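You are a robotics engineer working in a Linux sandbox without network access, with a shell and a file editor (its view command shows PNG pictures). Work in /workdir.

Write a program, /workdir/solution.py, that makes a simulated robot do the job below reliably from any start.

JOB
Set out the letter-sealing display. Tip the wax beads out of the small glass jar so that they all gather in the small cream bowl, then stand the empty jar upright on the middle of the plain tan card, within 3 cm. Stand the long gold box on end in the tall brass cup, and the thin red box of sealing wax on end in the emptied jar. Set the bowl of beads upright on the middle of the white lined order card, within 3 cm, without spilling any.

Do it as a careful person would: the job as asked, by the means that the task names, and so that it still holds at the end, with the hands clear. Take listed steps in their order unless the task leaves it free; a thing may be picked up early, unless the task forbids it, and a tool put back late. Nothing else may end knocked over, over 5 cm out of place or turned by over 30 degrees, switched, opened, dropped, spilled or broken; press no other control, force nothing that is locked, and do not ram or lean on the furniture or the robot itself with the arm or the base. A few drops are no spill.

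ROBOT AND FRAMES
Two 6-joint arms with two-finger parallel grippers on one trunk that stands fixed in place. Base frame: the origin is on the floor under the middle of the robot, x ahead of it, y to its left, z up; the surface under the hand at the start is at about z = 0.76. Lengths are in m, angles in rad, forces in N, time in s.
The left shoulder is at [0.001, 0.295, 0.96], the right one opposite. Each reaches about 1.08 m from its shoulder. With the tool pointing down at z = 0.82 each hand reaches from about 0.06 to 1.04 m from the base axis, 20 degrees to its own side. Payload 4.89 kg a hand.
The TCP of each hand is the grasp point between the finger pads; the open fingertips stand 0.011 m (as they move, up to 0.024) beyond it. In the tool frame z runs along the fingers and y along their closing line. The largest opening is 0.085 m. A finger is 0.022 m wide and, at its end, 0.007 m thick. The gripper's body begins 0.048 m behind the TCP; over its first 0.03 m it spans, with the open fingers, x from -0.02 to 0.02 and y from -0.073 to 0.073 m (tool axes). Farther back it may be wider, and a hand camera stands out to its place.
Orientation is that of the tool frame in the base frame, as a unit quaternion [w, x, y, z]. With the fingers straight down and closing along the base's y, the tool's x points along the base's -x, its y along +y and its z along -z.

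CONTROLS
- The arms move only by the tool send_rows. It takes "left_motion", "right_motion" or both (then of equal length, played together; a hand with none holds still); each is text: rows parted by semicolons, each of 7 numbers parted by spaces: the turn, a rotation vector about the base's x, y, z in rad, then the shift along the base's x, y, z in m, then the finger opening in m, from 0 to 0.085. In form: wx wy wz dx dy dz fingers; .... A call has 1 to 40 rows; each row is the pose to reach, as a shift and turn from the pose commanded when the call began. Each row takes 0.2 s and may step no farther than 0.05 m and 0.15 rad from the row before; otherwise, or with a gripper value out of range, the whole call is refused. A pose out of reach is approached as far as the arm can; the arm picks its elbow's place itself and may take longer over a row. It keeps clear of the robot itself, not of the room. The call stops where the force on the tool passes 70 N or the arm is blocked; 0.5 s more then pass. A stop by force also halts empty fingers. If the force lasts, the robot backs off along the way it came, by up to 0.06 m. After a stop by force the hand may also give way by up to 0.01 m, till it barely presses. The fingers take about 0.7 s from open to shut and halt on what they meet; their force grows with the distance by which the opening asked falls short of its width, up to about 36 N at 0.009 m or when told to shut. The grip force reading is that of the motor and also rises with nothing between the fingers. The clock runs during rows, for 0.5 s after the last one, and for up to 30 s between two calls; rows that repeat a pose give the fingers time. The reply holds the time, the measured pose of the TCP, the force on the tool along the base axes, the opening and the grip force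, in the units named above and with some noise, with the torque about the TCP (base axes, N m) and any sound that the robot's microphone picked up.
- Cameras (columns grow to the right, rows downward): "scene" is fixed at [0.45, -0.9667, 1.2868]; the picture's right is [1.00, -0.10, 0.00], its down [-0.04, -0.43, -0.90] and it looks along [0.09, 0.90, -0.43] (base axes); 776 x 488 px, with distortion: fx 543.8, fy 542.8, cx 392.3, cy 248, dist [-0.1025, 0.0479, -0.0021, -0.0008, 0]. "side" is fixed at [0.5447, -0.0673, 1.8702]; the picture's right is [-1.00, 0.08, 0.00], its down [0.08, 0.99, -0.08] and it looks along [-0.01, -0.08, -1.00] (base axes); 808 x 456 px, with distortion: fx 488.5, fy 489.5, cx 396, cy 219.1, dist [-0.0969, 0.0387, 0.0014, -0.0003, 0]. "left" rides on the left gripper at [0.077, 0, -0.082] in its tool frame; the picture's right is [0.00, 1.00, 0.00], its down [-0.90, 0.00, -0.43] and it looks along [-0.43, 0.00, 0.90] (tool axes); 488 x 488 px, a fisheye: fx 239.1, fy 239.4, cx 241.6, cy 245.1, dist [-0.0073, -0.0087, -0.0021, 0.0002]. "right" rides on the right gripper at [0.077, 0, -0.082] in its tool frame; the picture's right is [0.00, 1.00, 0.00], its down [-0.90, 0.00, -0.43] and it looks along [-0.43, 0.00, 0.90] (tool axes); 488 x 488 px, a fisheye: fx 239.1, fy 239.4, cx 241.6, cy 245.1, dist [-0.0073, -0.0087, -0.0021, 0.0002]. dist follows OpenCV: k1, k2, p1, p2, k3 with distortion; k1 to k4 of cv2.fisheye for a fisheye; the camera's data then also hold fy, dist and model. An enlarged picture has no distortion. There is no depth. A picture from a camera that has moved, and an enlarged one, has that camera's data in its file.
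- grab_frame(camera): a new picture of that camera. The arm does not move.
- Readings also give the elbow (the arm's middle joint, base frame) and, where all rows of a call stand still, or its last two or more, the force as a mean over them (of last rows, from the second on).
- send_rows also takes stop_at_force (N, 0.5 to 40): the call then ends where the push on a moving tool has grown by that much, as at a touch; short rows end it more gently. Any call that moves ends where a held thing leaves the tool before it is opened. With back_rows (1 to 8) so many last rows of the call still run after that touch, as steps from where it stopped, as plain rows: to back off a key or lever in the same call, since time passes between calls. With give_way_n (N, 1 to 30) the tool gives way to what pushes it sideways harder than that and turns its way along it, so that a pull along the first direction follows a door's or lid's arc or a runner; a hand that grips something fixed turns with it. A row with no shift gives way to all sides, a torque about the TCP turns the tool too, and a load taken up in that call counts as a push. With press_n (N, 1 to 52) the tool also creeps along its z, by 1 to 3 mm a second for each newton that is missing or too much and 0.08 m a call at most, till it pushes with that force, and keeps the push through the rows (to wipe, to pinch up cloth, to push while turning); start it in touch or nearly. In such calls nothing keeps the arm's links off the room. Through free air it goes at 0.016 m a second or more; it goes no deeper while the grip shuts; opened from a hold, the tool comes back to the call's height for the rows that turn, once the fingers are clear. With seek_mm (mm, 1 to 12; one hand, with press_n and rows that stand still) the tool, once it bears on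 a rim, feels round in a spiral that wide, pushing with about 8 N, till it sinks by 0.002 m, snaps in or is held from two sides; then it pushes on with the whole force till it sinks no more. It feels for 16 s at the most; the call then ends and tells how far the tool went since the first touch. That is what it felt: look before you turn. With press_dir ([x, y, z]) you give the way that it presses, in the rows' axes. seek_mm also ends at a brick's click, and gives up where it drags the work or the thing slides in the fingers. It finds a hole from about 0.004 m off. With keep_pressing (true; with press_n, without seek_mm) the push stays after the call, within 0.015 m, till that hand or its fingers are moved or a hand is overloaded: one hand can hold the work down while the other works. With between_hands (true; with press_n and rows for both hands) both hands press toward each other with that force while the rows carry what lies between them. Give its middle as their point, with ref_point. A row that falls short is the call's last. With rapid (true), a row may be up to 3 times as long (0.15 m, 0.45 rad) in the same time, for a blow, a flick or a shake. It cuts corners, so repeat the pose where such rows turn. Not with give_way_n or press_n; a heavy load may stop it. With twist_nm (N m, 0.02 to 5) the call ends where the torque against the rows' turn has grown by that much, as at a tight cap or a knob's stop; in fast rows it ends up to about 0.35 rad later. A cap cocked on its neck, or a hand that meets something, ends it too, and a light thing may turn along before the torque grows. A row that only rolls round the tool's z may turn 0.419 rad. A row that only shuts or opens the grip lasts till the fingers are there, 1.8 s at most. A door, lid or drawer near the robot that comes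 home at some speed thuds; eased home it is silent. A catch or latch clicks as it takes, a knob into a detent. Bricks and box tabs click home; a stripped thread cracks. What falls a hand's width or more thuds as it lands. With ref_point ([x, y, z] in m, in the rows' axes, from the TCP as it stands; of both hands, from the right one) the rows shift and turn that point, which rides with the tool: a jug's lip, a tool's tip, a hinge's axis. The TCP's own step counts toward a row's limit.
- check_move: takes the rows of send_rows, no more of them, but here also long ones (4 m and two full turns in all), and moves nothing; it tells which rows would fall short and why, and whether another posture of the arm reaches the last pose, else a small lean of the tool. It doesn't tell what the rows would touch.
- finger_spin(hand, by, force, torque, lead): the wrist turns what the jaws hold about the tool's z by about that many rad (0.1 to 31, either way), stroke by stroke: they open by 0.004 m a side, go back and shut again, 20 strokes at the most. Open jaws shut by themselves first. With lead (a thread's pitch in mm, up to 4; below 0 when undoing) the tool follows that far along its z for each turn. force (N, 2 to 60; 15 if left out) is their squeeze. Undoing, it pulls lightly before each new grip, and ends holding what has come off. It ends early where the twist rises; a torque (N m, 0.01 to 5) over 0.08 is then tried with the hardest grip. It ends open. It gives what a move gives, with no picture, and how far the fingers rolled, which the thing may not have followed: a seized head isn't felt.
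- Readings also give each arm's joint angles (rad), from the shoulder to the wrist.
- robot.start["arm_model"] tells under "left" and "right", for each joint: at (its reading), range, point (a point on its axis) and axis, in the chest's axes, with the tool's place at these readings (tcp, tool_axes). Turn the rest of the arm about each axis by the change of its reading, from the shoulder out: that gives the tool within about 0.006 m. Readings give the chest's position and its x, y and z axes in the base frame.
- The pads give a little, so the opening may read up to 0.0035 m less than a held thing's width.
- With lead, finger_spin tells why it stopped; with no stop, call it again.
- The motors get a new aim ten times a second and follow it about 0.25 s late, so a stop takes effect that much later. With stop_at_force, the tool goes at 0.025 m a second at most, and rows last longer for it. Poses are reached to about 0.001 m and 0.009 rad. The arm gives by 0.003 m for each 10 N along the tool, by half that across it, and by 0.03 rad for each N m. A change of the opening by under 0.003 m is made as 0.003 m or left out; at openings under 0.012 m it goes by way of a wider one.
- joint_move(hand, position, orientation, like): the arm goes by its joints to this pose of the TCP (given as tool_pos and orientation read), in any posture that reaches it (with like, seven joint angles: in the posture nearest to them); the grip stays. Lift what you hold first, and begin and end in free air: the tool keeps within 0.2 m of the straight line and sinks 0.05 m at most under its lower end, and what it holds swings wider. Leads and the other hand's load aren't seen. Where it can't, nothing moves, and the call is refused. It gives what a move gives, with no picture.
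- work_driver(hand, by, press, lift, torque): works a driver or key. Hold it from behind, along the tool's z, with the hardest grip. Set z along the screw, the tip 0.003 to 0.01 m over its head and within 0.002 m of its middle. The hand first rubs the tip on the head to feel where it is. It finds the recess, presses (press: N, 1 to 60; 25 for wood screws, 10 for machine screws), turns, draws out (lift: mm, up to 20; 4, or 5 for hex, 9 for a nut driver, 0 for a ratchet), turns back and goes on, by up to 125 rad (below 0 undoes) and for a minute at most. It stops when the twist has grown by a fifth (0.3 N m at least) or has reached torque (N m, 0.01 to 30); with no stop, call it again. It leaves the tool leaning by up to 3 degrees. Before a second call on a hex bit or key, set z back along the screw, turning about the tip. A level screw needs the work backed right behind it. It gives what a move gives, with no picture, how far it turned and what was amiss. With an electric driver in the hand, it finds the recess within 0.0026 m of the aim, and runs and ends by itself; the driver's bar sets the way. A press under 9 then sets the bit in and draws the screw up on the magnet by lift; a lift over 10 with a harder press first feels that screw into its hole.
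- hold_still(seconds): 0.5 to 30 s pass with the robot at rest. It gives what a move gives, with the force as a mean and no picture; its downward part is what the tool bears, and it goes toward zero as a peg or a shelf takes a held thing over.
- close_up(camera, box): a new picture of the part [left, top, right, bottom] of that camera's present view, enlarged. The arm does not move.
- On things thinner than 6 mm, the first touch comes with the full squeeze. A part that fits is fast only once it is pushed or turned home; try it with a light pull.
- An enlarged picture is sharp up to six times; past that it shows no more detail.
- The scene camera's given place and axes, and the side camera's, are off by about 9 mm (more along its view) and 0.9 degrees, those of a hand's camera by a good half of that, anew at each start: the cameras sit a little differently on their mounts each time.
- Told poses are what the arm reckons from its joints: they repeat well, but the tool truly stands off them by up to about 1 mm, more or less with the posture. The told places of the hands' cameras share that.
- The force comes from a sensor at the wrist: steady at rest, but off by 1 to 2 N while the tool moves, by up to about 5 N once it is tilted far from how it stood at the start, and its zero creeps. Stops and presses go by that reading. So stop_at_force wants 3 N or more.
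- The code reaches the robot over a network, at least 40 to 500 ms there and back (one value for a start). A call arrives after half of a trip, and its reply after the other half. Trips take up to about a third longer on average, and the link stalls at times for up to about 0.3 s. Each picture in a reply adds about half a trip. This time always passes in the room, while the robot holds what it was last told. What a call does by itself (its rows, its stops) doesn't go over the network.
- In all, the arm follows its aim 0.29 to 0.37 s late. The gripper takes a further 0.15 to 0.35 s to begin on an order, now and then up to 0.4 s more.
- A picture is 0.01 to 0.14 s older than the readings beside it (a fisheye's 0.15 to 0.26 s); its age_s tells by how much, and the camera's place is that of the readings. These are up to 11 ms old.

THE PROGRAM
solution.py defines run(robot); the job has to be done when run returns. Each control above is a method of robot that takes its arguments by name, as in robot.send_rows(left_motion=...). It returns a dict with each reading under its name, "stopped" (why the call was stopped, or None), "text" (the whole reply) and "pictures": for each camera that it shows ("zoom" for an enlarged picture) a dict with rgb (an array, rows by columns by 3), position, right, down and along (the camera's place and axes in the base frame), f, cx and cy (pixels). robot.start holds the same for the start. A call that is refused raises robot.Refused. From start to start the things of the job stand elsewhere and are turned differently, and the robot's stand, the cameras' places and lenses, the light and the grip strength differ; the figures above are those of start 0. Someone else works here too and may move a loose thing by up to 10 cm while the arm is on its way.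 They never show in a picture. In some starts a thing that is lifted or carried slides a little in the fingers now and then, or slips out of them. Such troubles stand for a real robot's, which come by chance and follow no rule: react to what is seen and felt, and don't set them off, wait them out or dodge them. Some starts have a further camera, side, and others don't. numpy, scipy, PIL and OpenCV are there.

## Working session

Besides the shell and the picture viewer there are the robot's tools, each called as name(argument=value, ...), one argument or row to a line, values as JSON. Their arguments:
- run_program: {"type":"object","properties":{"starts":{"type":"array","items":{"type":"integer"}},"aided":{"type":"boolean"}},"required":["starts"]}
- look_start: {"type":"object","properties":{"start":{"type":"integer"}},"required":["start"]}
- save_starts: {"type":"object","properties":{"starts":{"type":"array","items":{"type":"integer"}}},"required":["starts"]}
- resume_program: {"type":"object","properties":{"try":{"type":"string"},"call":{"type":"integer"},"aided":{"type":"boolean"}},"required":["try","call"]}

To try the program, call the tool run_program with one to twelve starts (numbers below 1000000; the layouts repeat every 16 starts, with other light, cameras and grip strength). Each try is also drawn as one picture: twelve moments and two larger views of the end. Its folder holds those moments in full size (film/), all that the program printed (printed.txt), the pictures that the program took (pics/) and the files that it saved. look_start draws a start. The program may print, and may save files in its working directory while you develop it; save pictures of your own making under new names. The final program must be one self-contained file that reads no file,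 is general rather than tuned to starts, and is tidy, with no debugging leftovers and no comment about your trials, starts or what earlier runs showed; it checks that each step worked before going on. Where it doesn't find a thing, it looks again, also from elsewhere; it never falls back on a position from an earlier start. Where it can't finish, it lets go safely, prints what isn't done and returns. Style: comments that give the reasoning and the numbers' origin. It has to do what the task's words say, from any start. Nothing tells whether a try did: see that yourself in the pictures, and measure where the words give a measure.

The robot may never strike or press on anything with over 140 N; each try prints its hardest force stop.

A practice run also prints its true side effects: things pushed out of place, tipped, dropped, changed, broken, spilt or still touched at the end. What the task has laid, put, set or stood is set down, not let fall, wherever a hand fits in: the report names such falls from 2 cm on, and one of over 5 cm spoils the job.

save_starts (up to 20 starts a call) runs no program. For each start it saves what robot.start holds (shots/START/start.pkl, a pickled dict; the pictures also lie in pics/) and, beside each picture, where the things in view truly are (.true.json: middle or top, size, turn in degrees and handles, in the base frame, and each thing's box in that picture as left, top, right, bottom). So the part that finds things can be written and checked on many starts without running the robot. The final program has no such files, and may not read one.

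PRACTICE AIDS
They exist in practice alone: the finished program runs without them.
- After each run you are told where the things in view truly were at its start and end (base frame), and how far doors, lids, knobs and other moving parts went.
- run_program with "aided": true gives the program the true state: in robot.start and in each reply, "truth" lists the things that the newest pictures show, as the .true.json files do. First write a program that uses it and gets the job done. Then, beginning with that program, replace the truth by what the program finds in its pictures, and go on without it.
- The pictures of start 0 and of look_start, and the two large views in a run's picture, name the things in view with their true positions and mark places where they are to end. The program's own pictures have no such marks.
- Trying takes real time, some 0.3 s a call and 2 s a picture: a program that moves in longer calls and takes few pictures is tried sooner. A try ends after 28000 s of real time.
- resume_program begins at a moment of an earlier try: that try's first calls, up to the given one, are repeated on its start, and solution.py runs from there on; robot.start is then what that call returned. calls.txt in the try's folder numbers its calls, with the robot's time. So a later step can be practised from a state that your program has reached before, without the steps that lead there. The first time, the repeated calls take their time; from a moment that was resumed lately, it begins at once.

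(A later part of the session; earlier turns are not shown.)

```bash
cd /workdir && cat runs/013_start0/log.txt | cut -c1-170
```

```text
#58 t101 found jar [ 0.407  -0.3025  0.8025] err[-1.0 0.5 0.5] tilt 0 s1.00
#58 t101 found bowl [ 0.3363 -0.1654  0.7845] err[0.3 1.6 0.5] tilt 0 s1.00
#58 t101 found cup [ 1.0232 -0.0766  0.764 ] err[-0.8 0.4 0.0] tilt None s0.95
#58 t101 found tan card [0.5487 0.031  0.7605] err[-1.3 1.0 0.5] tilt 0 s1.00
#58 t101 found order card [ 0.7494 -0.2042  0.7605] err[-0.6 0.8 0.5] tilt 0 s1.00
#58 t101 found gold box [0.8655 0.0831 0.7755] err[-1.5 0.1 0.5] tilt 0 s1.00
#58 t101 found red box [ 0.8862 -0.027   0.783 ] err[-0.8 0.0 0.0] tilt 0 s0.99
#58 t101 grasp jar cost 0.93 right head 156 lean 60 open 0.085 [ 0.4116 -0.3046  0.812 ]
#63 t130 spot jar [ 0.4083 -0.303   0.8025] err[0.3 -0.0 0.5] tilt 0 s1.00
#66 t134 spot jar [ 0.4082 -0.3029  0.8025] err[0.2 0.1 0.5] tilt 0 s1.00
#68 t140 width 0.0635 35.9
#70 t141 held glass jar [ 0.4079 -0.303   0.8015] err[-0.1 -0.0 -0.5] tilt 0/0 d0.8 turn 0.1
#73 t145 held glass jar [ 0.4075 -0.3028  0.8237] err[-0.5 0.2 -0.3] tilt 0/0 d0.1 turn 0.1
#73 t145 spot bowl [ 0.3361 -0.1674  0.7845] err[0.1 -0.4 0.5] tilt 0 s1.00
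#73 t145 aim bowl 0.3254 108.0000
#76 t150 held glass jar [ 0.3691 -0.2674  0.825 ] err[0.1 0.6 -1.0] tilt 0/1 d0.7 turn 0.3
#76 t150 spot bowl [ 0.3361 -0.1679  0.7845] err[0.1 -0.9 0.5] tilt 0 s1.00
#80 t156 held glass jar [ 0.36   -0.2396  0.8409] err[0.0 -0.6 -2.1] tilt 46/45 d0.8 turn 0.0
#80 t156 spot bowl [ 0.336  -0.1676  0.7845] err[0.0 -0.6 0.5] tilt 0 s1.00
#86 t182 held glass jar [ 0.3686 -0.2704  0.8266] err[-0.4 0.6 -1.4] tilt 0/1 d0.6 turn 0.5
#86 t182 spot tan card [0.5485 0.0283 0.7605] err[-1.5 -1.7 0.5] tilt 0 s1.00
#86 t182 aim tan card 0.5037 96.0000
#89 t187 held glass jar [ 0.4692 -0.1886  0.8463] err[-0.8 0.4 -1.7] tilt 1/1 d0.2 turn 0.4
#89 t187 spot tan card [0.5491 0.0285 0.7605] err[-0.9 -1.5 0.5] tilt 0 s1.00
#92 t191 held glass jar [ 0.5086 -0.0789  0.8352] err[-0.4 1.1 -1.8] tilt 1/1 d0.4 turn 0.4
#92 t191 spot tan card [0.5496 0.0304 0.7605] err[-0.4 0.4 0.5] tilt 0 s1.00
#95 t195 held glass jar [0.5494 0.0293 0.825 ] err[-0.6 0.3 -1.0] tilt 2/0 d0.1 turn 0.3
#95 t195 spot tan card NONE s0.00
#96 t197 hang 0.0000
#98 t202 STOP send_rows stopped in row 10 (right hand): the force on the tool changed by as much as
#98 t202 down -0.0002 [ 2.4 -2.3 -0.8] [0.32 0.11 0.27]
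#100 t203 low glass jar [0.5495 0.0303 0.8034] err[-0.5 2.3 -0.6] tilt 2
#105 t213 spot jar [0.5493 0.0277 0.8034] err[-0.7 -0.3 0.4] tilt 0 s1.00
#105 t213 beads jar 0.0000
#105 t213 spot tan card [0.5496 0.0301 0.7605] err[-0.4 0.1 0.5] tilt 0 s1.00
#105 t213 grasp gold box cost 4.88 right head -2 lean 29 open 0.045 [0.8235 0.0842 0.7984]
#110 t227 spot gold box [0.8653 0.0829 0.7755] err[-1.7 -0.1 0.5] tilt 0 s1.00
#113 t230 spot gold box [0.866  0.083  0.7755] err[-1.0 -0.0 0.5] tilt 0 s1.00
#115 t237 width 0.0373 34.4
#118 t238 zoom  s1.77 panel 36.90
#118 t238 held gold box [0.8659 0.083  0.7753] err[-1.1 0.0 0.3] tilt 0/1 d1.4 turn 0.6
#122 t244 zoom  s1.54 panel 36.90
#122 t244 held gold box [0.8509 0.0834 0.8888] err[-1.1 -0.6 -0.2] tilt 4/4 d2.3 turn 3.4
#122 t244 spot cup [ 1.0224 -0.0771  0.764 ] err[-1.6 -0.1 0.0] tilt None s1.00
#122 t244 aim cup 1.1236 180.0000
#126 t249 zoom  s1.16 panel 36.90
#126 t249 held gold box [0.8972 0.0274 1.0135] err[-1.8 0.4 -0.5] tilt 27/27 d0.5 turn 0.4
#126 t249 spot cup [ 1.0225 -0.0763  0.764 ] err[-1.5 0.7 0.0] tilt None s1.00
#130 t254 zoom  s1.45 panel 36.90
#130 t254 held gold box [ 0.9506 -0.033   1.0394] err[8.6 -13.0 -11.6] tilt 57/56 d21.5 turn 2.2
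#130 t254 spot cup [ 1.0237 -0.076   0.764 ] err[-0.3 1.0 0.0] tilt None s1.00
#130 t254 aim cup 0.3983 180.0000
#134 t260 zoom  s1.37 panel 36.90
#134 t260 held gold box [ 0.9823 -0.0522  1.0339] err[-0.7 0.8 -1.1] tilt 80/81 d17.6 turn 3.3
#134 t260 spot cup [ 1.0235 -0.0761  0.764 ] err[-0.5 0.9 0.0] tilt None s1.00
#134 t260 aim cup 0.4366 180.0000
#138 t264 zoom  s0.69 panel 36.90
#138 t264 held gold box [ 0.9747 -0.1043  1.02  ] err[-0.3 0.7 -0.0] tilt 86/87 d0.1 turn 0.1
#138 t264 spot cup [ 1.024  -0.0761  0.764 ] err[-0.0 0.9 -46.0] tilt 0 s1.00
#142 t268 zoom  s1.35 panel 36.90
#142 t268 held gold box [ 0.9855 -0.0432  1.0139] err[-0.5 0.8 -0.1] tilt 89/89 d0.6 turn 0.2
#142 t268 spot cup [ 1.024  -0.0764  0.764 ] err[-0.0 0.6 -46.0] tilt 0 s1.00
#146 t272 zoom  s1.15 panel 36.90
#146 t272 held gold box [ 0.9795 -0.0997  1.0074] err[-0.5 0.3 0.4] tilt 90/90 d0.5 turn 0.1
#146 t272 spot cup [ 1.0242 -0.0762  0.764 ] err[0.2 0.8 -46.0] tilt 0 s1.00
#150 t277 zoom  s1.57 panel 36.90
#150 t277 held gold box [ 0.989  -0.0413  1.004 ] err[-1.0 0.7 0.0] tilt 90/90 d0.5 turn 0.2
#150 t277 spot cup [ 1.0241 -0.0766  0.764 ] err[0.1 0.4 -46.0] tilt 0 s1.00
#154 t281 zoom  s1.24 panel 36.90
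#154 t281 held gold box [ 0.9829 -0.0979  1.0013] err[1.9 0.1 -0.7] tilt 90/87 d3.0 turn 2.6
#154 t281 spot cup [ 1.0243 -0.0763  0.764 ] err[0.3 0.7 -46.0] tilt 0 s1.00
#158 t285 zoom  s1.58 panel 36.90
#158 t285 held gold box [ 0.9863 -0.0414  1.0025] err[-0.7 0.6 0.5] tilt 92/92 d3.1 turn 2.5
#158 t285 spot cup [ 1.0238 -0.0764  0.764 ] err[-0.2 0.6 -46.0] tilt 0 s1.00
#162 t289 zoom  s1.23 panel 36.90
#162 t289 held gold box [ 0.984  -0.1001  1.0013] err[2.0 -0.1 0.3] tilt 91/88 d2.9 turn 2.7
#162 t289 spot cup [ 1.0244 -0.0764  0.764 ] err[0.4 0.6 -46.0] tilt 0 s1.00
#166 t293 zoom  s1.58 panel 36.90
#166 t293 held gold box [ 0.9847 -0.043   1.0022] err[-0.3 1.0 0.2] tilt 92/92 d2.9 turn 2.3
#166 t293 spot cup [ 1.0242 -0.0765  0.764 ] err[0.2 0.5 -46.0] tilt 0 s1.00
#167 t296 TROUBLE the gold box didn't get to the cup
#169 t297 mishap gold box [ 0.9824 -0.1018  1.0016] err[0.4 0.2 0.6] tilt 91
#169 t297 width 0.0373 34.7 [ 0.9583 -0.1018  1.0495]
#174 t301 zoom  s1.20 panel 36.90
#174 t301 held gold box [ 0.9843 -0.1019  1.0009] err[2.3 0.1 -0.1] tilt 91/89 d2.8 turn 2.2
#174 t301 spot cup [ 1.0243 -0.0763  0.764 ] err[0.3 0.7 -46.0] tilt 0 s1.00
#174 t301 aim cup 0.8292 180.0000
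#178 t305 zoom  s1.58 panel 36.90
#178 t305 held gold box [ 0.9835 -0.0449  1.0016] err[-0.5 0.1 0.6] tilt 92/92 d2.8 turn 2.6
#178 t305 spot cup [ 1.0243 -0.0768  0.764 ] err[0.3 0.2 -46.0] tilt 0 s1.00
#182 t309 zoom  s1.18 panel 36.90
#182 t309 held gold box [ 0.9857 -0.1034  1.0006] err[1.7 0.6 -0.4] tilt 91/89 d2.7 turn 2.5
#182 t309 spot cup [ 1.0245 -0.076   0.764 ] err[0.5 1.0 -46.0] tilt 0 s1.00
#186 t314 zoom  s1.57 panel 36.90
#186 t314 held gold box [ 0.9818 -0.0466  0.9978] err[-1.2 0.4 0.8] tilt 90/90 d4.7 turn 0.8
#186 t314 spot cup [ 1.0241 -0.0767  0.764 ] err[0.1 0.3 -46.0] tilt 0 s1.00
#190 t318 zoom  s1.13 panel 36.90
#190 t318 held gold box [ 0.9867 -0.1058  0.9981] err[1.7 0.2 -0.9] tilt 90/88 d3.1 turn 2.4
#190 t318 spot cup [ 1.0243 -0.0761  0.764 ] err[0.3 0.9 -46.0] tilt 0 s1.00
#194 t322 zoom  s1.54 panel 36.90
#194 t322 held gold box [ 0.9808 -0.0485  1.0015] err[-0.2 0.5 0.5] tilt 92/92 d3.2 turn 2.7
#194 t322 spot cup [ 1.0246 -0.0765  0.764 ] err[0.6 0.5 -46.0] tilt 0 s1.00
#198 t326 zoom  s1.13 panel 36.90
#198 t326 held gold box [ 0.9879 -0.1073  1.0004] err[1.9 0.7 -0.6] tilt 91/89 d3.0 turn 2.4
#198 t326 spot cup [ 1.0242 -0.0762  0.764 ] err[0.2 0.8 -46.0] tilt 0 s1.00
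#202 t330 zoom  s1.52 panel 36.90
#202 t330 held gold box [ 0.9798 -0.0511  1.0022] err[-1.2 -0.1 1.2] tilt 92/91 d3.1 turn 1.4
#202 t330 spot cup [ 1.024  -0.0767  0.764 ] err[0.0 0.3 -46.0] tilt 0 s1.00
#206 t334 zoom  s1.11 panel 36.90
#206 t334 held gold box [ 0.9892 -0.1091  0.9999] err[2.2 0.9 -1.1] tilt 91/89 d3.4 turn 1.2
#206 t334 spot cup [ 1.0241 -0.0761  0.764 ] err[0.1 0.9 -46.0] tilt 0 s1.00
#210 t339 zoom  s1.62 panel 36.90
#210 t339 held gold box [ 0.9793 -0.0524  1.0024] err[-0.7 0.6 0.4] tilt 92/91 d3.3 turn 1.0
#210 t339 spot cup [ 1.0242 -0.0768  0.764 ] err[0.2 0.2 -46.0] tilt 0 s1.00
#214 t343 zoom  s1.55 panel 36.90
#214 t343 held gold box [ 1.0317 -0.0765  0.9278] err[-1.3 0.5 0.8] tilt 92/91 d0.2 turn 0.3
#214 t343 spot cup [ 1.0246 -0.0761  0.764 ] err[0.6 0.9 -46.0] tilt 0 s1.00
#215 t345 hang 0.0000
#217 t354 STOP send_rows stopped in row 6 (right hand): the force on the tool changed by as much as 
#217 t354 down 0.0055 [ 3.2 -1.9  2.2] [0.14 0.3  0.28]
#219 t355 low gold box [ 1.0322 -0.0762  0.8199] err[1.2 0.8 5.9] tilt 89
#224 t368 spot cup [ 1.0235 -0.0768  0.764 ] err[-0.5 0.2 -46.0] tilt 0 s1.00
#224 t368 end gold box NONE s1.00
#224 t368 grasp red box cost 1.78 right head 97 lean 22 open 0.028 [ 0.8913 -0.0666  0.8048]
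#228 t375 spot red box [ 0.8867 -0.0271  0.783 ] err[-0.3 -0.1 0.0] tilt 0 s1.00
#231 t379 spot red box [ 0.8867 -0.0271  0.783 ] err[-0.3 -0.1 0.0] tilt 0 s1.00
#233 t385 width 0.0140 35.6
#236 t386 zoom  s1.43 panel 9.54
#236 t386 held red box [ 0.887  -0.0275  0.7827] err[0.0 -0.5 -0.3] tilt 0/0 d0.6 turn 0.6
#240 t391 zoom  s1.41 panel 9.54
#240 t391 held red box [ 0.8886 -0.0386  0.9008] err[-0.4 -0.6 -0.2] tilt 0/0 d0.2 turn 0.1
#240 t391 spot jar NONE s0.00
#240 t391 aim jar 0.5898 120.0000
#244 t397 zoom  s1.26 panel 9.54
#244 t397 held red box [ 0.7849 -0.0801  0.9943] err[-0.1 0.9 -0.7] tilt 22/22 d2.0 turn 0.1
#244 t397 spot jar [0.55   0.0276 0.8034] err[-0.0 -0.4 0.4] tilt 0 s1.00
#248 t401 zoom  s1.32 panel 9.54
#248 t401 held red box [ 0.6716 -0.0831  1.0324] err[-0.4 -0.1 0.4] tilt 47/48 d2.0 turn 0.1
#248 t401 spot jar [0.5495 0.0275 0.8034] err[-0.5 -0.5 0.4] tilt 0 s1.00
#252 t405 zoom  s1.30 panel 9.54
#252 t405 held red box [ 0.622  -0.0451  1.0278] err[0.0 -0.1 0.8] tilt 64/64 d0.0 turn 0.0
#252 t405 spot jar [ 0.5669 -0.0366  0.8025] err[16.9 -64.6 -0.5] tilt 0 s0.32
#256 t410 zoom  s1.21 panel 9.54
#256 t410 held red box [ 0.5822 -0.0084  1.0086] err[-0.8 0.6 0.6] tilt 78/78 d0.0 turn 0.2
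#256 t410 spot jar [0.5493 0.028  0.8034] err[-0.7 -0.0 0.4] tilt 0 s1.00
#260 t414 zoom  s1.20 panel 9.54
#260 t414 held red box [0.5651 0.0093 1.0031] err[0.1 0.3 0.1] tilt 84/84 d0.1 turn 0.1
#260 t414 spot jar [0.5493 0.0281 0.8034] err[-0.7 0.1 0.4] tilt 0 s1.00
#264 t418 zoom  s1.13 panel 9.54
#264 t418 held red box [0.5497 0.0284 0.9164] err[-0.3 0.4 -1.6] tilt 89/89 d2.1 turn 0.1
#264 t418 spot jar [0.549  0.0289 0.8034] err[-1.0 0.9 0.4] tilt 0 s1.00
#265 t420 hang 0.0000
#267 t429 STOP send_rows stopped in row 12 (right hand): the force on the tool changed by as much as
#267 t429 down -0.0016 [0.5 1.1 5.1] [ 0.48  0.39 -0.15]
#269 t430 low red box [0.5498 0.0286 0.8171] err[-0.2 0.6 -1.9] tilt 89
#274 t441 spot jar [0.549  0.0276 0.8034] err[-1.0 -0.4 0.4] tilt 0 s1.00
#274 t441 end red box NONE s1.00
#274 t441 grasp bowl cost 0.25 right head -24 lean 13 open 0.022 [ 0.3867 -0.1902  0.8185]
#278 t451 spot bowl [ 0.3358 -0.1676  0.7845] err[-0.2 -0.6 0.5] tilt 0 s1.00
#281 t455 spot bowl [ 0.3358 -0.1677  0.7845] err[-0.2 -0.7 0.5] tilt 0 s1.00
#283 t460 width 0.0052 34.6
#285 t461 held cream bowl [ 0.3355 -0.168   0.7845] err[-0.5 -0.0 0.5] tilt 0/0 d0.0 turn 0.0
#288 t464 held cream bowl [ 0.3352 -0.1681  0.8066] err[0.2 -0.1 0.6] tilt 0/0 d0.0 turn 0.0
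#288 t464 spot order card NONE s0.00
#288 t464 aim order card 0.1880 276.0000
#291 t469 held cream bowl [ 0.4476 -0.1735  0.847 ] err[-0.4 0.5 0.0] tilt 0/0 d0.0 turn 0.0
#291 t469 spot order card [ 0.7476 -0.2051  0.7605] err[-2.4 -0.1 0.5] tilt 0 s1.00
#294 t473 held cream bowl [ 0.5513 -0.1814  0.8535] err[0.3 -0.4 0.5] tilt 0/0 d0.0 turn 0.0
#294 t473 spot order card [ 0.748  -0.2053  0.7605] err[-2.0 -0.3 0.5] tilt 0 s1.00
#297 t476 held cream bowl [ 0.6563 -0.1929  0.8491] err[0.3 0.1 0.1] tilt 0/0 d0.0 turn 0.0
#297 t476 spot order card [ 0.7487 -0.2051  0.7605] err[-1.3 -0.1 0.5] tilt 0 s1.00
#300 t480 held cream bowl [ 0.7486 -0.2056  0.8075] err[-0.4 0.4 0.5] tilt 0/0 d0.0 turn 0.0
#300 t480 spot order card [ 0.7497 -0.2049  0.7605] err[-0.3 0.1 0.5] tilt 0 s1.00
#301 t482 hang 0.0000
#303 t487 STOP send_rows stopped in row 11 (right hand): the force on the tool changed by as much as
#303 t487 down 0.0002 [ 0.9 -0.4  0.7] [-0.05  0.17  0.07]
#305 t488 low cream bowl [ 0.7496 -0.2054  0.7856] err[0.6 0.6 0.6] tilt 0
#310 t499 spot bowl [ 0.7484 -0.2057  0.7856] err[-0.6 0.3 0.6] tilt 0 s1.00
#310 t499 beads bowl 0.9081
#310 t499 spot order card [ 0.7498 -0.2048  0.7605] err[-0.2 0.2 0.5] tilt 0 s1.00
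#313 t504 spot cup [ 1.0235 -0.0768  0.764 ] err[-0.5 0.2 -46.0] tilt 0 s1.00
#313 t504 end gold box NONE s1.00
#316 t509 spot jar [0.5495 0.0275 0.8034] err[-0.5 -0.5 0.4] tilt 0 s1.00
#316 t509 end red box NONE s0.97
#319 t512 spot jar [0.5493 0.0278 0.8034] err[-0.7 -0.2 0.4] tilt 0 s1.00
#319 t512 beads jar 0.3870
#319 t512 spot tan card [0.5495 0.0301 0.7605] err[-0.5 0.1 0.5] tilt 0 s1.00
#320 t517 end
```

```bash
cd /workdir && cat runs/013_start6/log.txt | cut -c1-170
```

```text
#58 t93 found jar [ 0.3814 -0.1419  0.8025] err[-0.6 -0.9 0.5] tilt 0 s1.00
#58 t93 found bowl [0.3226 0.1563 0.7845] err[1.6 0.3 0.5] tilt 0 s1.00
#58 t93 found cup [0.9754 0.0727 0.764 ] err[1.4 -0.3 0.0] tilt None s1.00
#58 t93 found tan card [0.5005 0.1799 0.7605] err[0.5 -0.1 0.5] tilt 0 s1.00
#58 t93 found order card [ 0.6989 -0.0557  0.7605] err[-1.1 -0.7 0.5] tilt 0 s1.00
#58 t93 found gold box [0.8161 0.124  0.7755] err[0.1 -1.0 0.5] tilt 0 s1.00
#58 t93 found red box [0.8116 0.2721 0.783 ] err[-0.4 0.1 0.0] tilt 0 s1.00
#58 t93 grasp jar cost 1.11 left head -156 lean 60 open 0.085 [ 0.386  -0.1399  0.812 ]
#62 t119 spot jar [ 0.3822 -0.1408  0.8025] err[0.2 0.2 0.5] tilt 0 s1.00
#65 t122 spot jar [ 0.3822 -0.1405  0.8025] err[0.2 0.5 0.5] tilt 0 s1.00
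#67 t129 width 0.0637 31.2
#69 t130 held glass jar [ 0.3827 -0.1409  0.804 ] err[0.7 0.1 2.0] tilt 0/0 d1.0 turn 0.2
#72 t133 held glass jar [ 0.3823 -0.141   0.8261] err[1.3 0.0 2.1] tilt 0/0 d0.1 turn 0.0
#72 t133 spot bowl NONE s0.00
#72 t133 aim bowl 0.4583 252.0000
#75 t137 held glass jar [ 0.4478 -0.0323  0.8666] err[0.8 -0.3 1.6] tilt 0/0 d0.1 turn 0.0
#75 t137 spot bowl [0.3213 0.1541 0.7845] err[0.3 -1.9 0.5] tilt 0 s1.00
#78 t141 held glass jar [0.4573 0.0857 0.9221] err[1.3 -0.3 1.1] tilt 0/0 d0.9 turn 0.1
#78 t141 spot bowl [0.3192 0.1556 0.7845] err[-1.8 -0.4 0.5] tilt 0 s1.00
#81 t144 held glass jar [0.4596 0.1658 0.9309] err[1.6 0.8 1.9] tilt 0/0 d0.0 turn 0.1
#81 t144 spot bowl [0.3194 0.1562 0.7845] err[-1.6 0.2 0.5] tilt 0 s1.00
#84 t148 held glass jar [0.4059 0.2109 0.8985] err[0.9 -0.1 1.5] tilt 0/0 d0.6 turn 0.1
#84 t148 spot bowl NONE s0.00
#87 t151 held glass jar [0.353  0.2571 0.8274] err[1.0 0.1 1.4] tilt 0/0 d0.0 turn 0.0
#87 t151 spot bowl [0.3204 0.1561 0.7845] err[-0.6 0.1 0.5] tilt 0 s1.00
#91 t157 held glass jar [0.3448 0.2298 0.8355] err[0.8 0.8 -4.5] tilt 41/45 d6.5 turn 0.5
#91 t157 spot bowl [0.3208 0.1552 0.7845] err[-0.2 -0.8 0.5] tilt 0 s1.00
#97 t182 held glass jar [0.3555 0.2583 0.8265] err[1.5 -0.7 -2.5] tilt 7/0 d2.6 turn 0.0
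#97 t182 spot tan card [0.5008 0.1788 0.7605] err[0.8 -1.2 0.5] tilt 0 s1.00
#97 t182 aim tan card 0.4255 96.0000
#100 t188 held glass jar [0.4034 0.2293 0.9369] err[0.4 -0.7 -1.1] tilt 7/0 d0.9 turn 0.3
#100 t188 spot tan card NONE s0.00
#103 t192 held glass jar [0.4532 0.2046 0.8784] err[0.2 -0.4 -1.6] tilt 7/0 d0.2 turn 0.1
#103 t192 spot tan card NONE s0.00
#106 t197 held glass jar [0.5002 0.1809 0.8264] err[0.2 -0.1 -1.6] tilt 7/0 d0.4 turn 0.1
#106 t197 spot tan card NONE s0.00
#107 t199 hang 0.0000
#109 t203 STOP send_rows stopped in row 9 (left hand): the force on the tool changed by as much as w
#109 t203 down 0.0003 [-1.5 -1.2  1.8] [-0.02 -0.08 -0.22]
#111 t204 low glass jar [0.501  0.1804 0.8038] err[-0.0 -0.6 -2.2] tilt 7
#116 t214 spot jar [0.4997 0.1877 0.8025] err[0.7 -0.3 -0.5] tilt 0 s0.84
#116 t214 beads jar 0.0000
#116 t214 spot tan card [0.5011 0.1791 0.7605] err[1.1 -0.9 0.5] tilt 0 s1.00
#116 t214 grasp gold box cost 4.77 right head 101 lean 22 open 0.052 [0.8249 0.0769 0.7983]
#121 t226 spot gold box [0.8159 0.1242 0.7755] err[-0.1 -0.8 0.5] tilt 0 s1.00
#124 t229 spot gold box [0.8162 0.124  0.7755] err[0.2 -1.0 0.5] tilt 0 s1.00
#126 t234 width 0.0371 30.9
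#129 t236 zoom  s1.18 panel 36.65
#129 t236 held gold box [0.8157 0.1237 0.7754] err[-0.3 -1.3 -0.6] tilt 0/0 d0.1 turn 0.1
#133 t241 zoom  s1.07 panel 36.65
#133 t241 held gold box [0.8175 0.1126 0.8939] err[-0.5 -1.4 0.9] tilt 0/1 d0.7 turn 0.7
#133 t241 spot cup [0.9738 0.0722 0.764 ] err[-0.2 -0.8 -46.0] tilt 0 s1.00
#133 t241 aim cup 2.1892 192.0000
#137 t246 zoom  s1.16 panel 36.65
#137 t246 held gold box [0.8928 0.0975 0.971 ] err[-1.2 -0.5 0.0] tilt 57/58 d4.8 turn 6.4
#137 t246 spot cup [0.9739 0.073  0.764 ] err[-0.1 -0.0 -46.0] tilt 0 s1.00
#137 t246 aim cup 0.7764 192.0000
#141 t251 zoom  s1.36 panel 36.65
#141 t251 held gold box [0.9828 0.0748 0.9287] err[-0.2 -0.2 -0.3] tilt 88/88 d0.5 turn 2.0
#141 t251 spot cup [0.9749 0.0733 0.764 ] err[0.9 0.3 -46.0] tilt 0 s1.00
#142 t253 hang 0.0003
#144 t262 STOP send_rows stopped in row 11 (right hand): the force on the tool changed by as much as
#144 t262 down 0.0002 [-3.4 -2.3 -0.9] [ 0.1  -0.41  0.17]
#146 t263 low gold box [0.9831 0.0751 0.8144] err[0.1 -0.9 0.4] tilt 90
#151 t276 spot cup [0.9721 0.0727 0.764 ] err[0.1 -0.3 -46.0] tilt 0 s1.00
#151 t276 end gold box NONE s1.00
#151 t276 grasp red box cost 2.61 right head 1 lean 36 open 0.021 [0.7716 0.2715 0.8093]
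#156 t290 spot red box [0.8113 0.2707 0.783 ] err[-0.7 -1.3 0.0] tilt 0 s1.00
#159 t294 spot red box [0.8116 0.2707 0.783 ] err[-0.4 -1.3 0.0] tilt 0 s1.00
#161 t299 width 0.0140 30.7
#164 t300 zoom  s0.99 panel 9.50
#164 t300 held red box [0.8113 0.2701 0.7827] err[-0.7 -0.9 -0.3] tilt 1/1 d1.5 turn 0.9
#168 t305 zoom  s1.18 panel 9.50
#168 t305 held red box [0.794  0.2707 0.8965] err[-1.0 -0.3 -0.5] tilt 1/0 d0.3 turn 1.3
#168 t305 spot jar NONE s0.00
#168 t305 aim jar 0.3833 276.0000
#172 t309 zoom  s1.28 panel 9.50
#172 t309 held red box [0.7241 0.2464 1.0075] err[-0.9 -0.6 -0.5] tilt 27/26 d0.1 turn 0.1
#172 t309 spot jar [0.5462 0.1657 0.8025] err[47.2 -22.3 -0.5] tilt 0 s0.22
#176 t313 zoom  s1.32 panel 9.50
#176 t313 held red box [0.6478 0.2233 1.041 ] err[-1.2 -0.7 0.0] tilt 52/52 d0.0 turn 0.2
#176 t313 spot jar [0.4984 0.1872 0.8025] err[-0.6 -0.8 -0.5] tilt 0 s1.00
#180 t317 zoom  s1.34 panel 9.50
#180 t317 held red box [0.5688 0.2027 1.0125] err[-0.2 -0.3 0.5] tilt 74/74 d0.0 turn 0.1
#180 t317 spot jar [0.4981 0.1874 0.8025] err[-0.9 -0.6 -0.5] tilt 0 s1.00
#184 t320 zoom  s1.34 panel 9.50
#184 t320 held red box [0.5302 0.194  1.0014] err[0.2 -0.0 0.4] tilt 83/83 d0.0 turn 0.0
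#184 t320 spot jar [0.498  0.1877 0.8025] err[-1.0 -0.3 -0.5] tilt 0 s1.00
#188 t325 zoom  s1.28 panel 9.50
#188 t325 held red box [0.4975 0.1874 0.9183] err[-0.5 -0.6 0.3] tilt 90/90 d0.0 turn 0.1
#188 t325 spot jar [0.4979 0.1876 0.8025] err[-1.1 -0.4 -0.5] tilt 0 s1.00
#189 t326 hang 0.0009
#191 t335 STOP send_rows stopped in row 11 (right hand): the force on the tool changed by as much as
#191 t335 down -0.0001 [-0.3  0.6 -0.2] [ 0.07 -0.04  0.05]
#193 t336 low red box [0.4984 0.1876 0.819 ] err[0.4 -0.4 -0.0] tilt 90
#198 t346 spot jar [0.4978 0.1865 0.8025] err[-1.2 -0.5 -0.5] tilt 0 s1.00
#198 t346 end red box NONE s0.67
#198 t346 grasp bowl cost 0.18 right head -72 lean 13 open 0.022 [0.3379 0.1025 0.8185]
#202 t353 spot bowl [0.3202 0.1549 0.7845] err[-0.8 -1.1 0.5] tilt 0 s1.00
#205 t357 spot bowl [0.32   0.1547 0.7845] err[-1.0 -1.3 0.5] tilt 0 s1.00
#207 t361 width 0.0038 28.3
#209 t362 held cream bowl [0.3199 0.1547 0.7839] err[0.9 -0.3 -1.1] tilt 1/0 d0.0 turn 0.0
#212 t365 held cream bowl [0.3195 0.1541 0.8055] err[1.5 0.1 -0.5] tilt 0/0 d0.0 turn 0.0
#212 t365 spot order card NONE s0.00
#212 t365 aim order card 0.1240 252.0000
#213 t368 STOP send_rows stopped in row 8 (right hand): the held thing left the tool; the commanded 
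#213 t368 TROUBLE the right arm stopped: stopped in row 8 (right hand): the held thing left the tool; the commanded pose is now the measured one
#215 t369 mishap bowl [0.4242 0.0981 0.8264] err[36.2 1.1 42.4] tilt 0
#215 t369 width 0.0000 24.9 [0.4322 0.0433 0.8606]
#221 t379 seek bowl [0.3887 0.0969 0.7845] err[0.7 -0.1 0.5] tilt 0 s0.95
#221 t379 grasp bowl cost 0.17 right head -72 lean 13 open 0.022 [0.4059 0.0441 0.8185]
#225 t384 spot bowl [0.3871 0.0963 0.7845] err[-0.9 -0.7 0.5] tilt 0 s1.00
#228 t388 spot bowl [0.3872 0.0962 0.7845] err[-0.8 -0.8 0.5] tilt 0 s1.00
#230 t392 width 0.0038 27.6
#232 t393 held cream bowl [0.3876 0.0959 0.7835] err[1.6 -0.1 -0.5] tilt 0/0 d0.0 turn 0.0
#235 t396 held cream bowl [0.3872 0.0958 0.8061] err[1.2 -0.2 -0.9] tilt 1/0 d0.0 turn 0.0
#235 t396 spot order card [ 0.5573 -0.0868  0.7605] err[-142.7 -31.8 0.5] tilt 0 s0.07
#235 t396 aim order card 0.1169 252.0000
#238 t400 held cream bowl [0.4906 0.0477 0.8261] err[1.6 -0.3 -0.9] tilt 0/0 d0.0 turn 0.0
#238 t400 spot order card NONE s0.00
#241 t404 held cream bowl [ 0.5945 -0.0032  0.8371] err[1.5 -1.2 -0.9] tilt 0/0 d0.0 turn 0.0
#241 t404 spot order card NONE s0.00
#244 t408 held cream bowl [ 0.6987 -0.0566  0.8074] err[0.7 -1.6 -0.6] tilt 0/0 d0.0 turn 0.0
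#244 t408 spot order card [ 0.6995 -0.0554  0.7605] err[-0.5 -0.4 0.5] tilt 0 s1.00
#245 t409 hang 0.0000
#247 t414 STOP send_rows stopped in row 11 (right hand): the force on the tool changed by as much as
#247 t414 down -0.0008 [ 0.  -0.5 -1.5] [-0.03 -0.01  0.02]
#249 t415 low cream bowl [ 0.6996 -0.0561  0.7846] err[0.6 -1.1 -0.4] tilt 0
#254 t425 spot bowl [ 0.6977 -0.0557  0.7846] err[-1.3 -0.7 -0.4] tilt 0 s1.00
#254 t425 beads bowl 0.9848
#254 t425 spot order card [ 0.6997 -0.0556  0.7605] err[-0.3 -0.6 0.5] tilt 0 s1.00
#257 t429 spot cup [0.972  0.0723 0.764 ] err[0.0 -0.7 -46.0] tilt 0 s1.00
#257 t429 end gold box NONE s1.00
#260 t434 spot jar [0.4992 0.1867 0.8025] err[0.2 -0.3 -0.5] tilt 0 s1.00
#260 t434 end red box NONE s1.00
#263 t436 spot jar [0.499  0.1865 0.8025] err[-0.0 -0.5 -0.5] tilt 0 s1.00
#263 t436 beads jar 0.3240
#263 t436 spot tan card [0.5001 0.179  0.7605] err[0.1 -1.0 0.5] tilt 0 s1.00
#264 t442 end
```

```bash
cd /workdir && cat runs/013_start8/log.txt | cut -c1-150 | grep -v "zoom"
```

```text
#58 t95 found jar [ 0.3416 -0.1991  0.8025] err[-0.4 -0.1 0.5] tilt 0 s1.00
#58 t95 found bowl [0.3227 0.0506 0.7845] err[1.7 -0.4 0.5] tilt 0 s1.00
#58 t95 found cup [ 0.9734 -0.0265  0.764 ] err[-0.6 0.5 0.0] tilt None s0.95
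#58 t95 found tan card [0.5009 0.0798 0.7605] err[0.9 -0.2 0.5] tilt 0 s1.00
#58 t95 found order card [ 0.6996 -0.155   0.7605] err[-0.4 0.0 0.5] tilt 0 s1.00
#58 t95 found gold box [0.8176 0.1318 0.7755] err[0.6 -1.2 0.5] tilt 0 s1.00
#58 t95 found red box [0.8125 0.1707 0.783 ] err[0.5 -1.3 0.0] tilt 0 s0.98
#58 t95 grasp jar cost 0.96 right head -132 lean 60 open 0.085 [ 0.3449 -0.1954  0.812 ]
#63 t124 spot jar [ 0.3421 -0.1978  0.8025] err[0.1 1.2 0.5] tilt 0 s1.00
#66 t128 spot jar [ 0.3418 -0.1977  0.8025] err[-0.2 1.3 0.5] tilt 0 s1.00
#68 t134 width 0.0632 27.9
#70 t135 held glass jar [ 0.3417 -0.198   0.8025] err[0.7 1.0 0.5] tilt 0/0 d1.1 turn 0.2
#73 t138 held glass jar [ 0.3409 -0.1982  0.8235] err[-0.1 -0.2 -0.5] tilt 0/1 d1.4 turn 1.0
#73 t138 spot bowl NONE s0.00
#73 t138 aim bowl 0.4569 264.0000
#76 t143 held glass jar [ 0.4451 -0.1132  0.8895] err[0.1 -0.2 -0.5] tilt 0/1 d0.5 turn 0.1
#76 t143 spot bowl [ 0.2924 -0.0524  0.7845] err[-28.6 -103.4 0.5] tilt 0 s0.05
#79 t147 held glass jar [ 0.4479 -0.0061  0.9381] err[-0.1 -0.1 -0.9] tilt 0/1 d0.4 turn 0.1
#79 t147 spot bowl [0.3201 0.0508 0.7845] err[-0.9 -0.2 0.5] tilt 0 s1.00
#82 t150 held glass jar [0.4429 0.0773 0.9178] err[-0.1 -0.7 -1.2] tilt 1/1 d0.4 turn 0.2
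#82 t150 spot bowl [0.3202 0.0516 0.7845] err[-0.8 0.6 0.5] tilt 0 s1.00
#85 t154 held glass jar [0.3879 0.1184 0.892 ] err[-0.1 0.4 -1.0] tilt 1/0 d0.3 turn 0.1
#85 t154 spot bowl [ 0.3128 -0.096   0.7845] err[-8.2 -147.0 0.5] tilt 0 s0.10
#88 t158 held glass jar [0.3313 0.1582 0.8248] err[-0.7 -0.8 -2.2] tilt 2/1 d1.5 turn 1.1
#88 t158 spot bowl [0.3205 0.0538 0.7845] err[-0.5 2.8 0.5] tilt 0 s1.00
#92 t164 held glass jar [0.3277 0.128  0.8422] err[-0.3 -0.0 -1.8] tilt 47/45 d1.0 turn 0.2
#92 t164 spot bowl [0.3198 0.0515 0.7845] err[-1.2 0.5 0.5] tilt 0 s1.00
#98 t189 held glass jar [0.3307 0.1584 0.8253] err[-0.3 -0.6 -1.7] tilt 3/0 d1.1 turn 0.2
#98 t189 spot tan card [0.498  0.0812 0.7605] err[-2.0 1.2 0.5] tilt 0 s1.00
#98 t189 aim tan card 0.4977 312.0000
#101 t193 held glass jar [0.4156 0.1194 0.8254] err[0.6 -0.6 -1.6] tilt 3/0 d0.5 turn 0.1
#101 t193 spot tan card [0.4992 0.0807 0.7605] err[-0.8 0.7 0.5] tilt 0 s1.00
#104 t196 held glass jar [0.4983 0.0818 0.8244] err[0.3 -0.2 -1.6] tilt 3/0 d0.7 turn 0.0
#104 t196 spot tan card NONE s0.00
#105 t198 hang 0.0000
#107 t203 STOP send_rows stopped in row 10 (right hand): the force on the tool changed by as much as
#107 t203 down -0.0005 [ 6.5  3.3 -0.9] [-0.43  0.42 -0.77]
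#109 t204 low glass jar [0.4992 0.081  0.8031] err[1.2 -2.0 -1.9] tilt 3
#114 t213 spot jar [0.4959 0.083  0.8031] err[-1.1 0.0 0.1] tilt 0 s1.00
#114 t213 beads jar 0.0000
#114 t213 spot tan card [0.4993 0.08   0.7605] err[-0.7 0.0 0.5] tilt 0 s1.00
#114 t213 grasp red box cost 2.53 right head 0 lean 29 open 0.021 [0.7825 0.1707 0.8097]
#118 t220 spot red box [0.8108 0.1718 0.783 ] err[-1.2 -0.2 0.0] tilt 0 s1.00
#121 t223 spot red box [0.8106 0.1713 0.783 ] err[-1.4 -0.7 0.0] tilt 0 s1.00
#123 t228 width 0.0141 27.9
#126 t229 held red box [0.8102 0.1714 0.783 ] err[-1.8 0.4 -0.0] tilt 1/1 d1.0 turn 1.3
#126 t229 shift 1.0227 [0.0125 0.0217 0.    ]
#129 t236 STOP send_rows stopped in row 9 (right hand): the force on the tool changed by as much as 
#133 t242 spot red box [0.8232 0.1928 0.7831] err[-0.8 -0.2 0.1] tilt 0 s1.00
#133 t242 grasp gold box cost 4.19 right head -2 lean 29 open 0.052 [0.7756 0.1334 0.7984]
#137 t248 spot gold box [0.8157 0.134  0.7755] err[-1.3 -0.0 0.5] tilt 0 s1.00
#140 t251 spot gold box [0.8155 0.1337 0.7755] err[-1.5 -0.3 0.5] tilt 0 s1.00
#142 t257 width 0.0376 28.1
#145 t258 held gold box [0.8159 0.1351 0.7754] err[-1.1 1.1 0.4] tilt 0/0 d1.3 turn 0.2
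#149 t263 held gold box [0.8009 0.1352 0.8914] err[-1.1 1.2 0.4] tilt 0/0 d0.7 turn 0.1
#149 t263 spot cup [ 0.9728 -0.0274  0.764 ] err[-1.2 -0.4 0.0] tilt None s1.00
#149 t263 aim cup 1.6380 192.0000
#153 t268 held gold box [0.8483 0.0794 1.0147] err[-0.7 1.4 -0.3] tilt 27/27 d0.6 turn 0.1
#153 t268 spot cup [ 0.9729 -0.0268  0.764 ] err[-1.1 0.2 0.0] tilt None s1.00
#157 t274 held gold box [0.9157 0.014  1.0036] err[2.7 2.0 -2.4] tilt 67/65 d4.6 turn 3.2
#157 t274 spot cup [ 0.9732 -0.0261  0.764 ] err[-0.8 0.9 0.0] tilt None s1.00
#161 t278 held gold box [ 0.9102 -0.0459  1.033 ] err[-1.8 0.1 1.0] tilt 83/84 d5.3 turn 4.3
#161 t278 spot cup [ 0.9733 -0.0257  0.764 ] err[-0.7 1.3 -46.0] tilt 0 s1.00
#161 t278 aim cup 1.1952 180.0000
#165 t282 held gold box [ 0.9448 -0.0362  1.0003] err[-1.2 -0.2 1.3] tilt 87/87 d0.4 turn 1.2
#165 t282 spot cup [ 0.9739 -0.0259  0.764 ] err[-0.1 1.1 -46.0] tilt 0 s1.00
#169 t286 held gold box [0.9556 0.0184 0.9807] err[-0.4 0.4 0.7] tilt 89/88 d0.7 turn 0.6
#169 t286 spot cup [ 0.9737 -0.0262  0.764 ] err[-0.3 0.8 -46.0] tilt 0 s1.00
#173 t290 held gold box [ 0.9237 -0.0269  0.9947] err[-0.3 0.1 0.7] tilt 89/89 d0.2 turn 0.4
#173 t290 spot cup [ 0.9738 -0.0259  0.764 ] err[-0.2 1.1 -46.0] tilt 0 s1.00
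#177 t294 held gold box [ 0.9801 -0.0257  0.9284] err[-1.9 0.3 0.4] tilt 91/91 d0.7 turn 0.1
#177 t294 spot cup [ 0.9741 -0.0259  0.764 ] err[0.1 1.1 -46.0] tilt 0 s1.00
#178 t295 hang 0.0083
#180 t304 down 0.0000 [6.  4.5 1.9] [-0.29  0.43 -0.61]
#182 t305 low gold box [ 0.9812 -0.0261  0.8223] err[-1.8 -0.1 0.3] tilt 91
#187 t318 spot cup [ 0.9709 -0.0264  0.764 ] err[-1.1 -0.4 -46.0] tilt 0 s1.00
#187 t318 end gold box NONE s1.00
#187 t318 grasp red box cost 1.50 right head 0 lean 23 open 0.028 [0.7827 0.1927 0.804 ]
#191 t324 spot red box [0.8232 0.1928 0.7831] err[-0.8 -0.2 0.1] tilt 0 s1.00
#194 t328 spot red box [0.8227 0.1925 0.7831] err[-1.3 -0.5 0.1] tilt 0 s1.00
#196 t333 width 0.0141 28.3
#199 t334 held red box [0.8224 0.1929 0.7825] err[-1.6 -0.1 -0.5] tilt 0/0 d0.6 turn 0.8
#203 t339 held red box [0.8107 0.1936 0.8998] err[-1.3 0.6 -0.2] tilt 0/0 d0.0 turn 0.1
#203 t339 spot jar NONE s0.00
#203 t339 aim jar 0.5851 252.0000
#207 t344 held red box [0.7348 0.1535 1.0153] err[-1.2 0.5 -0.7] tilt 29/29 d0.1 turn 0.7
#207 t344 spot jar [0.4966 0.0827 0.8031] err[-0.4 -0.3 0.1] tilt 0 s1.00
#211 t349 held red box [0.6503 0.1208 1.0458] err[-1.7 0.8 -0.2] tilt 56/56 d0.2 turn 0.5
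#211 t349 spot jar [0.4959 0.083  0.8031] err[-1.1 -0.0 0.1] tilt 0 s1.00
#215 t353 held red box [0.5733 0.1003 1.0187] err[-0.7 0.3 -0.3] tilt 76/76 d0.4 turn 0.5
#215 t353 spot jar [0.4956 0.0831 0.8031] err[-1.4 0.1 0.1] tilt 0 s1.00
#219 t356 held red box [0.5343 0.0924 1.0079] err[-0.7 0.4 0.9] tilt 83/83 d0.4 turn 0.3
#219 t356 spot jar [0.4958 0.0835 0.8031] err[-1.2 0.5 0.1] tilt 0 s1.00
#223 t360 held red box [0.5157 0.088  0.9984] err[-0.3 0.0 0.4] tilt 87/87 d5.1 turn 0.2
#223 t360 spot jar [0.4958 0.0835 0.8031] err[-1.2 0.5 0.1] tilt 0 s1.00
#223 t360 aim jar 0.2791 252.0000
#227 t364 held red box [0.4961 0.0844 0.9183] err[-0.9 0.4 0.3] tilt 90/90 d0.4 turn 0.7
#227 t364 spot jar [0.4959 0.0829 0.8031] err[-1.1 -0.1 0.1] tilt 0 s1.00
#228 t366 hang 0.0000
#230 t374 STOP send_rows stopped in row 10 (right hand): the force on the tool changed by as much as
#230 t374 down 0.0004 [0.2 1.9 2.3] [-0.36  0.06 -0.09]
#232 t375 low red box [0.4961 0.0846 0.819 ] err[0.1 0.6 0.0] tilt 91
#237 t386 spot jar [0.4959 0.0832 0.8031] err[-1.1 0.2 0.1] tilt 0 s1.00
#237 t386 end red box NONE s1.00
#237 t386 grasp bowl cost 0.20 right head -60 lean 13 open 0.022 [0.3476 0.0035 0.8185]
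#241 t391 spot bowl [0.32   0.0505 0.7845] err[-1.0 -0.5 0.5] tilt 0 s1.00
#244 t395 spot bowl [0.3199 0.0504 0.7845] err[-1.1 -0.6 0.5] tilt 0 s1.00
#246 t399 width 0.0051 26.8
#248 t400 held cream bowl [0.3208 0.0501 0.7844] err[-0.2 0.1 0.4] tilt 0/0 d0.0 turn 0.0
#251 t403 held cream bowl [0.3199 0.0502 0.8063] err[-0.1 0.2 -0.7] tilt 1/0 d0.0 turn 0.0
#251 t403 spot order card NONE s0.00
#251 t403 aim order card 0.1343 252.0000
#254 t407 held cream bowl [ 0.4257 -0.0041  0.827 ] err[-0.3 -0.1 -0.0] tilt 0/0 d0.0 turn 0.0
#254 t407 spot order card [ 0.6977 -0.1553  0.7605] err[-2.3 -0.3 0.5] tilt 0 s1.00
#257 t411 held cream bowl [ 0.5266 -0.0576  0.8396] err[0.6 -0.6 -0.4] tilt 1/0 d0.0 turn 0.0
#257 t411 spot order card NONE s0.00
#260 t415 held cream bowl [ 0.6188 -0.1091  0.8425] err[-0.2 -0.1 0.5] tilt 0/0 d0.0 turn 0.0
#260 t415 spot order card [ 0.6986 -0.155   0.7605] err[-1.4 -0.0 0.5] tilt 0 s1.00
#263 t419 held cream bowl [ 0.6985 -0.1556  0.8069] err[-0.5 -0.6 -0.1] tilt 0/0 d0.0 turn 0.0
#263 t419 spot order card [ 0.6993 -0.1548  0.7605] err[-0.7 0.2 0.5] tilt 0 s1.00
#264 t420 hang 0.0000
#266 t425 STOP send_rows stopped in row 11 (right hand): the force on the tool changed by as much as
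#266 t425 down 0.0002 [-0.7  0.1 -1.2] [-0.12 -0.07 -0.02]
#268 t426 low cream bowl [ 0.6994 -0.1557  0.7853] err[0.4 -0.7 0.3] tilt 0
#273 t436 spot bowl [ 0.6991 -0.1555  0.7853] err[-0.9 -0.5 0.3] tilt 0 s1.00
#273 t436 beads bowl 0.9337
#273 t436 spot order card [ 0.6998 -0.1549  0.7605] err[-0.2 0.1 0.5] tilt 0 s1.00
#276 t440 spot cup [ 0.9716 -0.0266  0.764 ] err[-0.4 -0.6 -46.0] tilt 0 s1.00
#276 t440 end gold box NONE s1.00
#279 t445 spot jar [0.4971 0.0832 0.8031] err[0.1 0.2 0.1] tilt 0 s1.00
#279 t445 end red box NONE s0.97
#282 t448 spot jar [0.4971 0.0829 0.8031] err[0.1 -0.1 0.1] tilt 0 s1.00
#282 t448 beads jar 0.3595
#282 t448 spot tan card [0.5001 0.0799 0.7605] err[0.1 -0.1 0.5] tilt 0 s1.00
#283 t452 end
```

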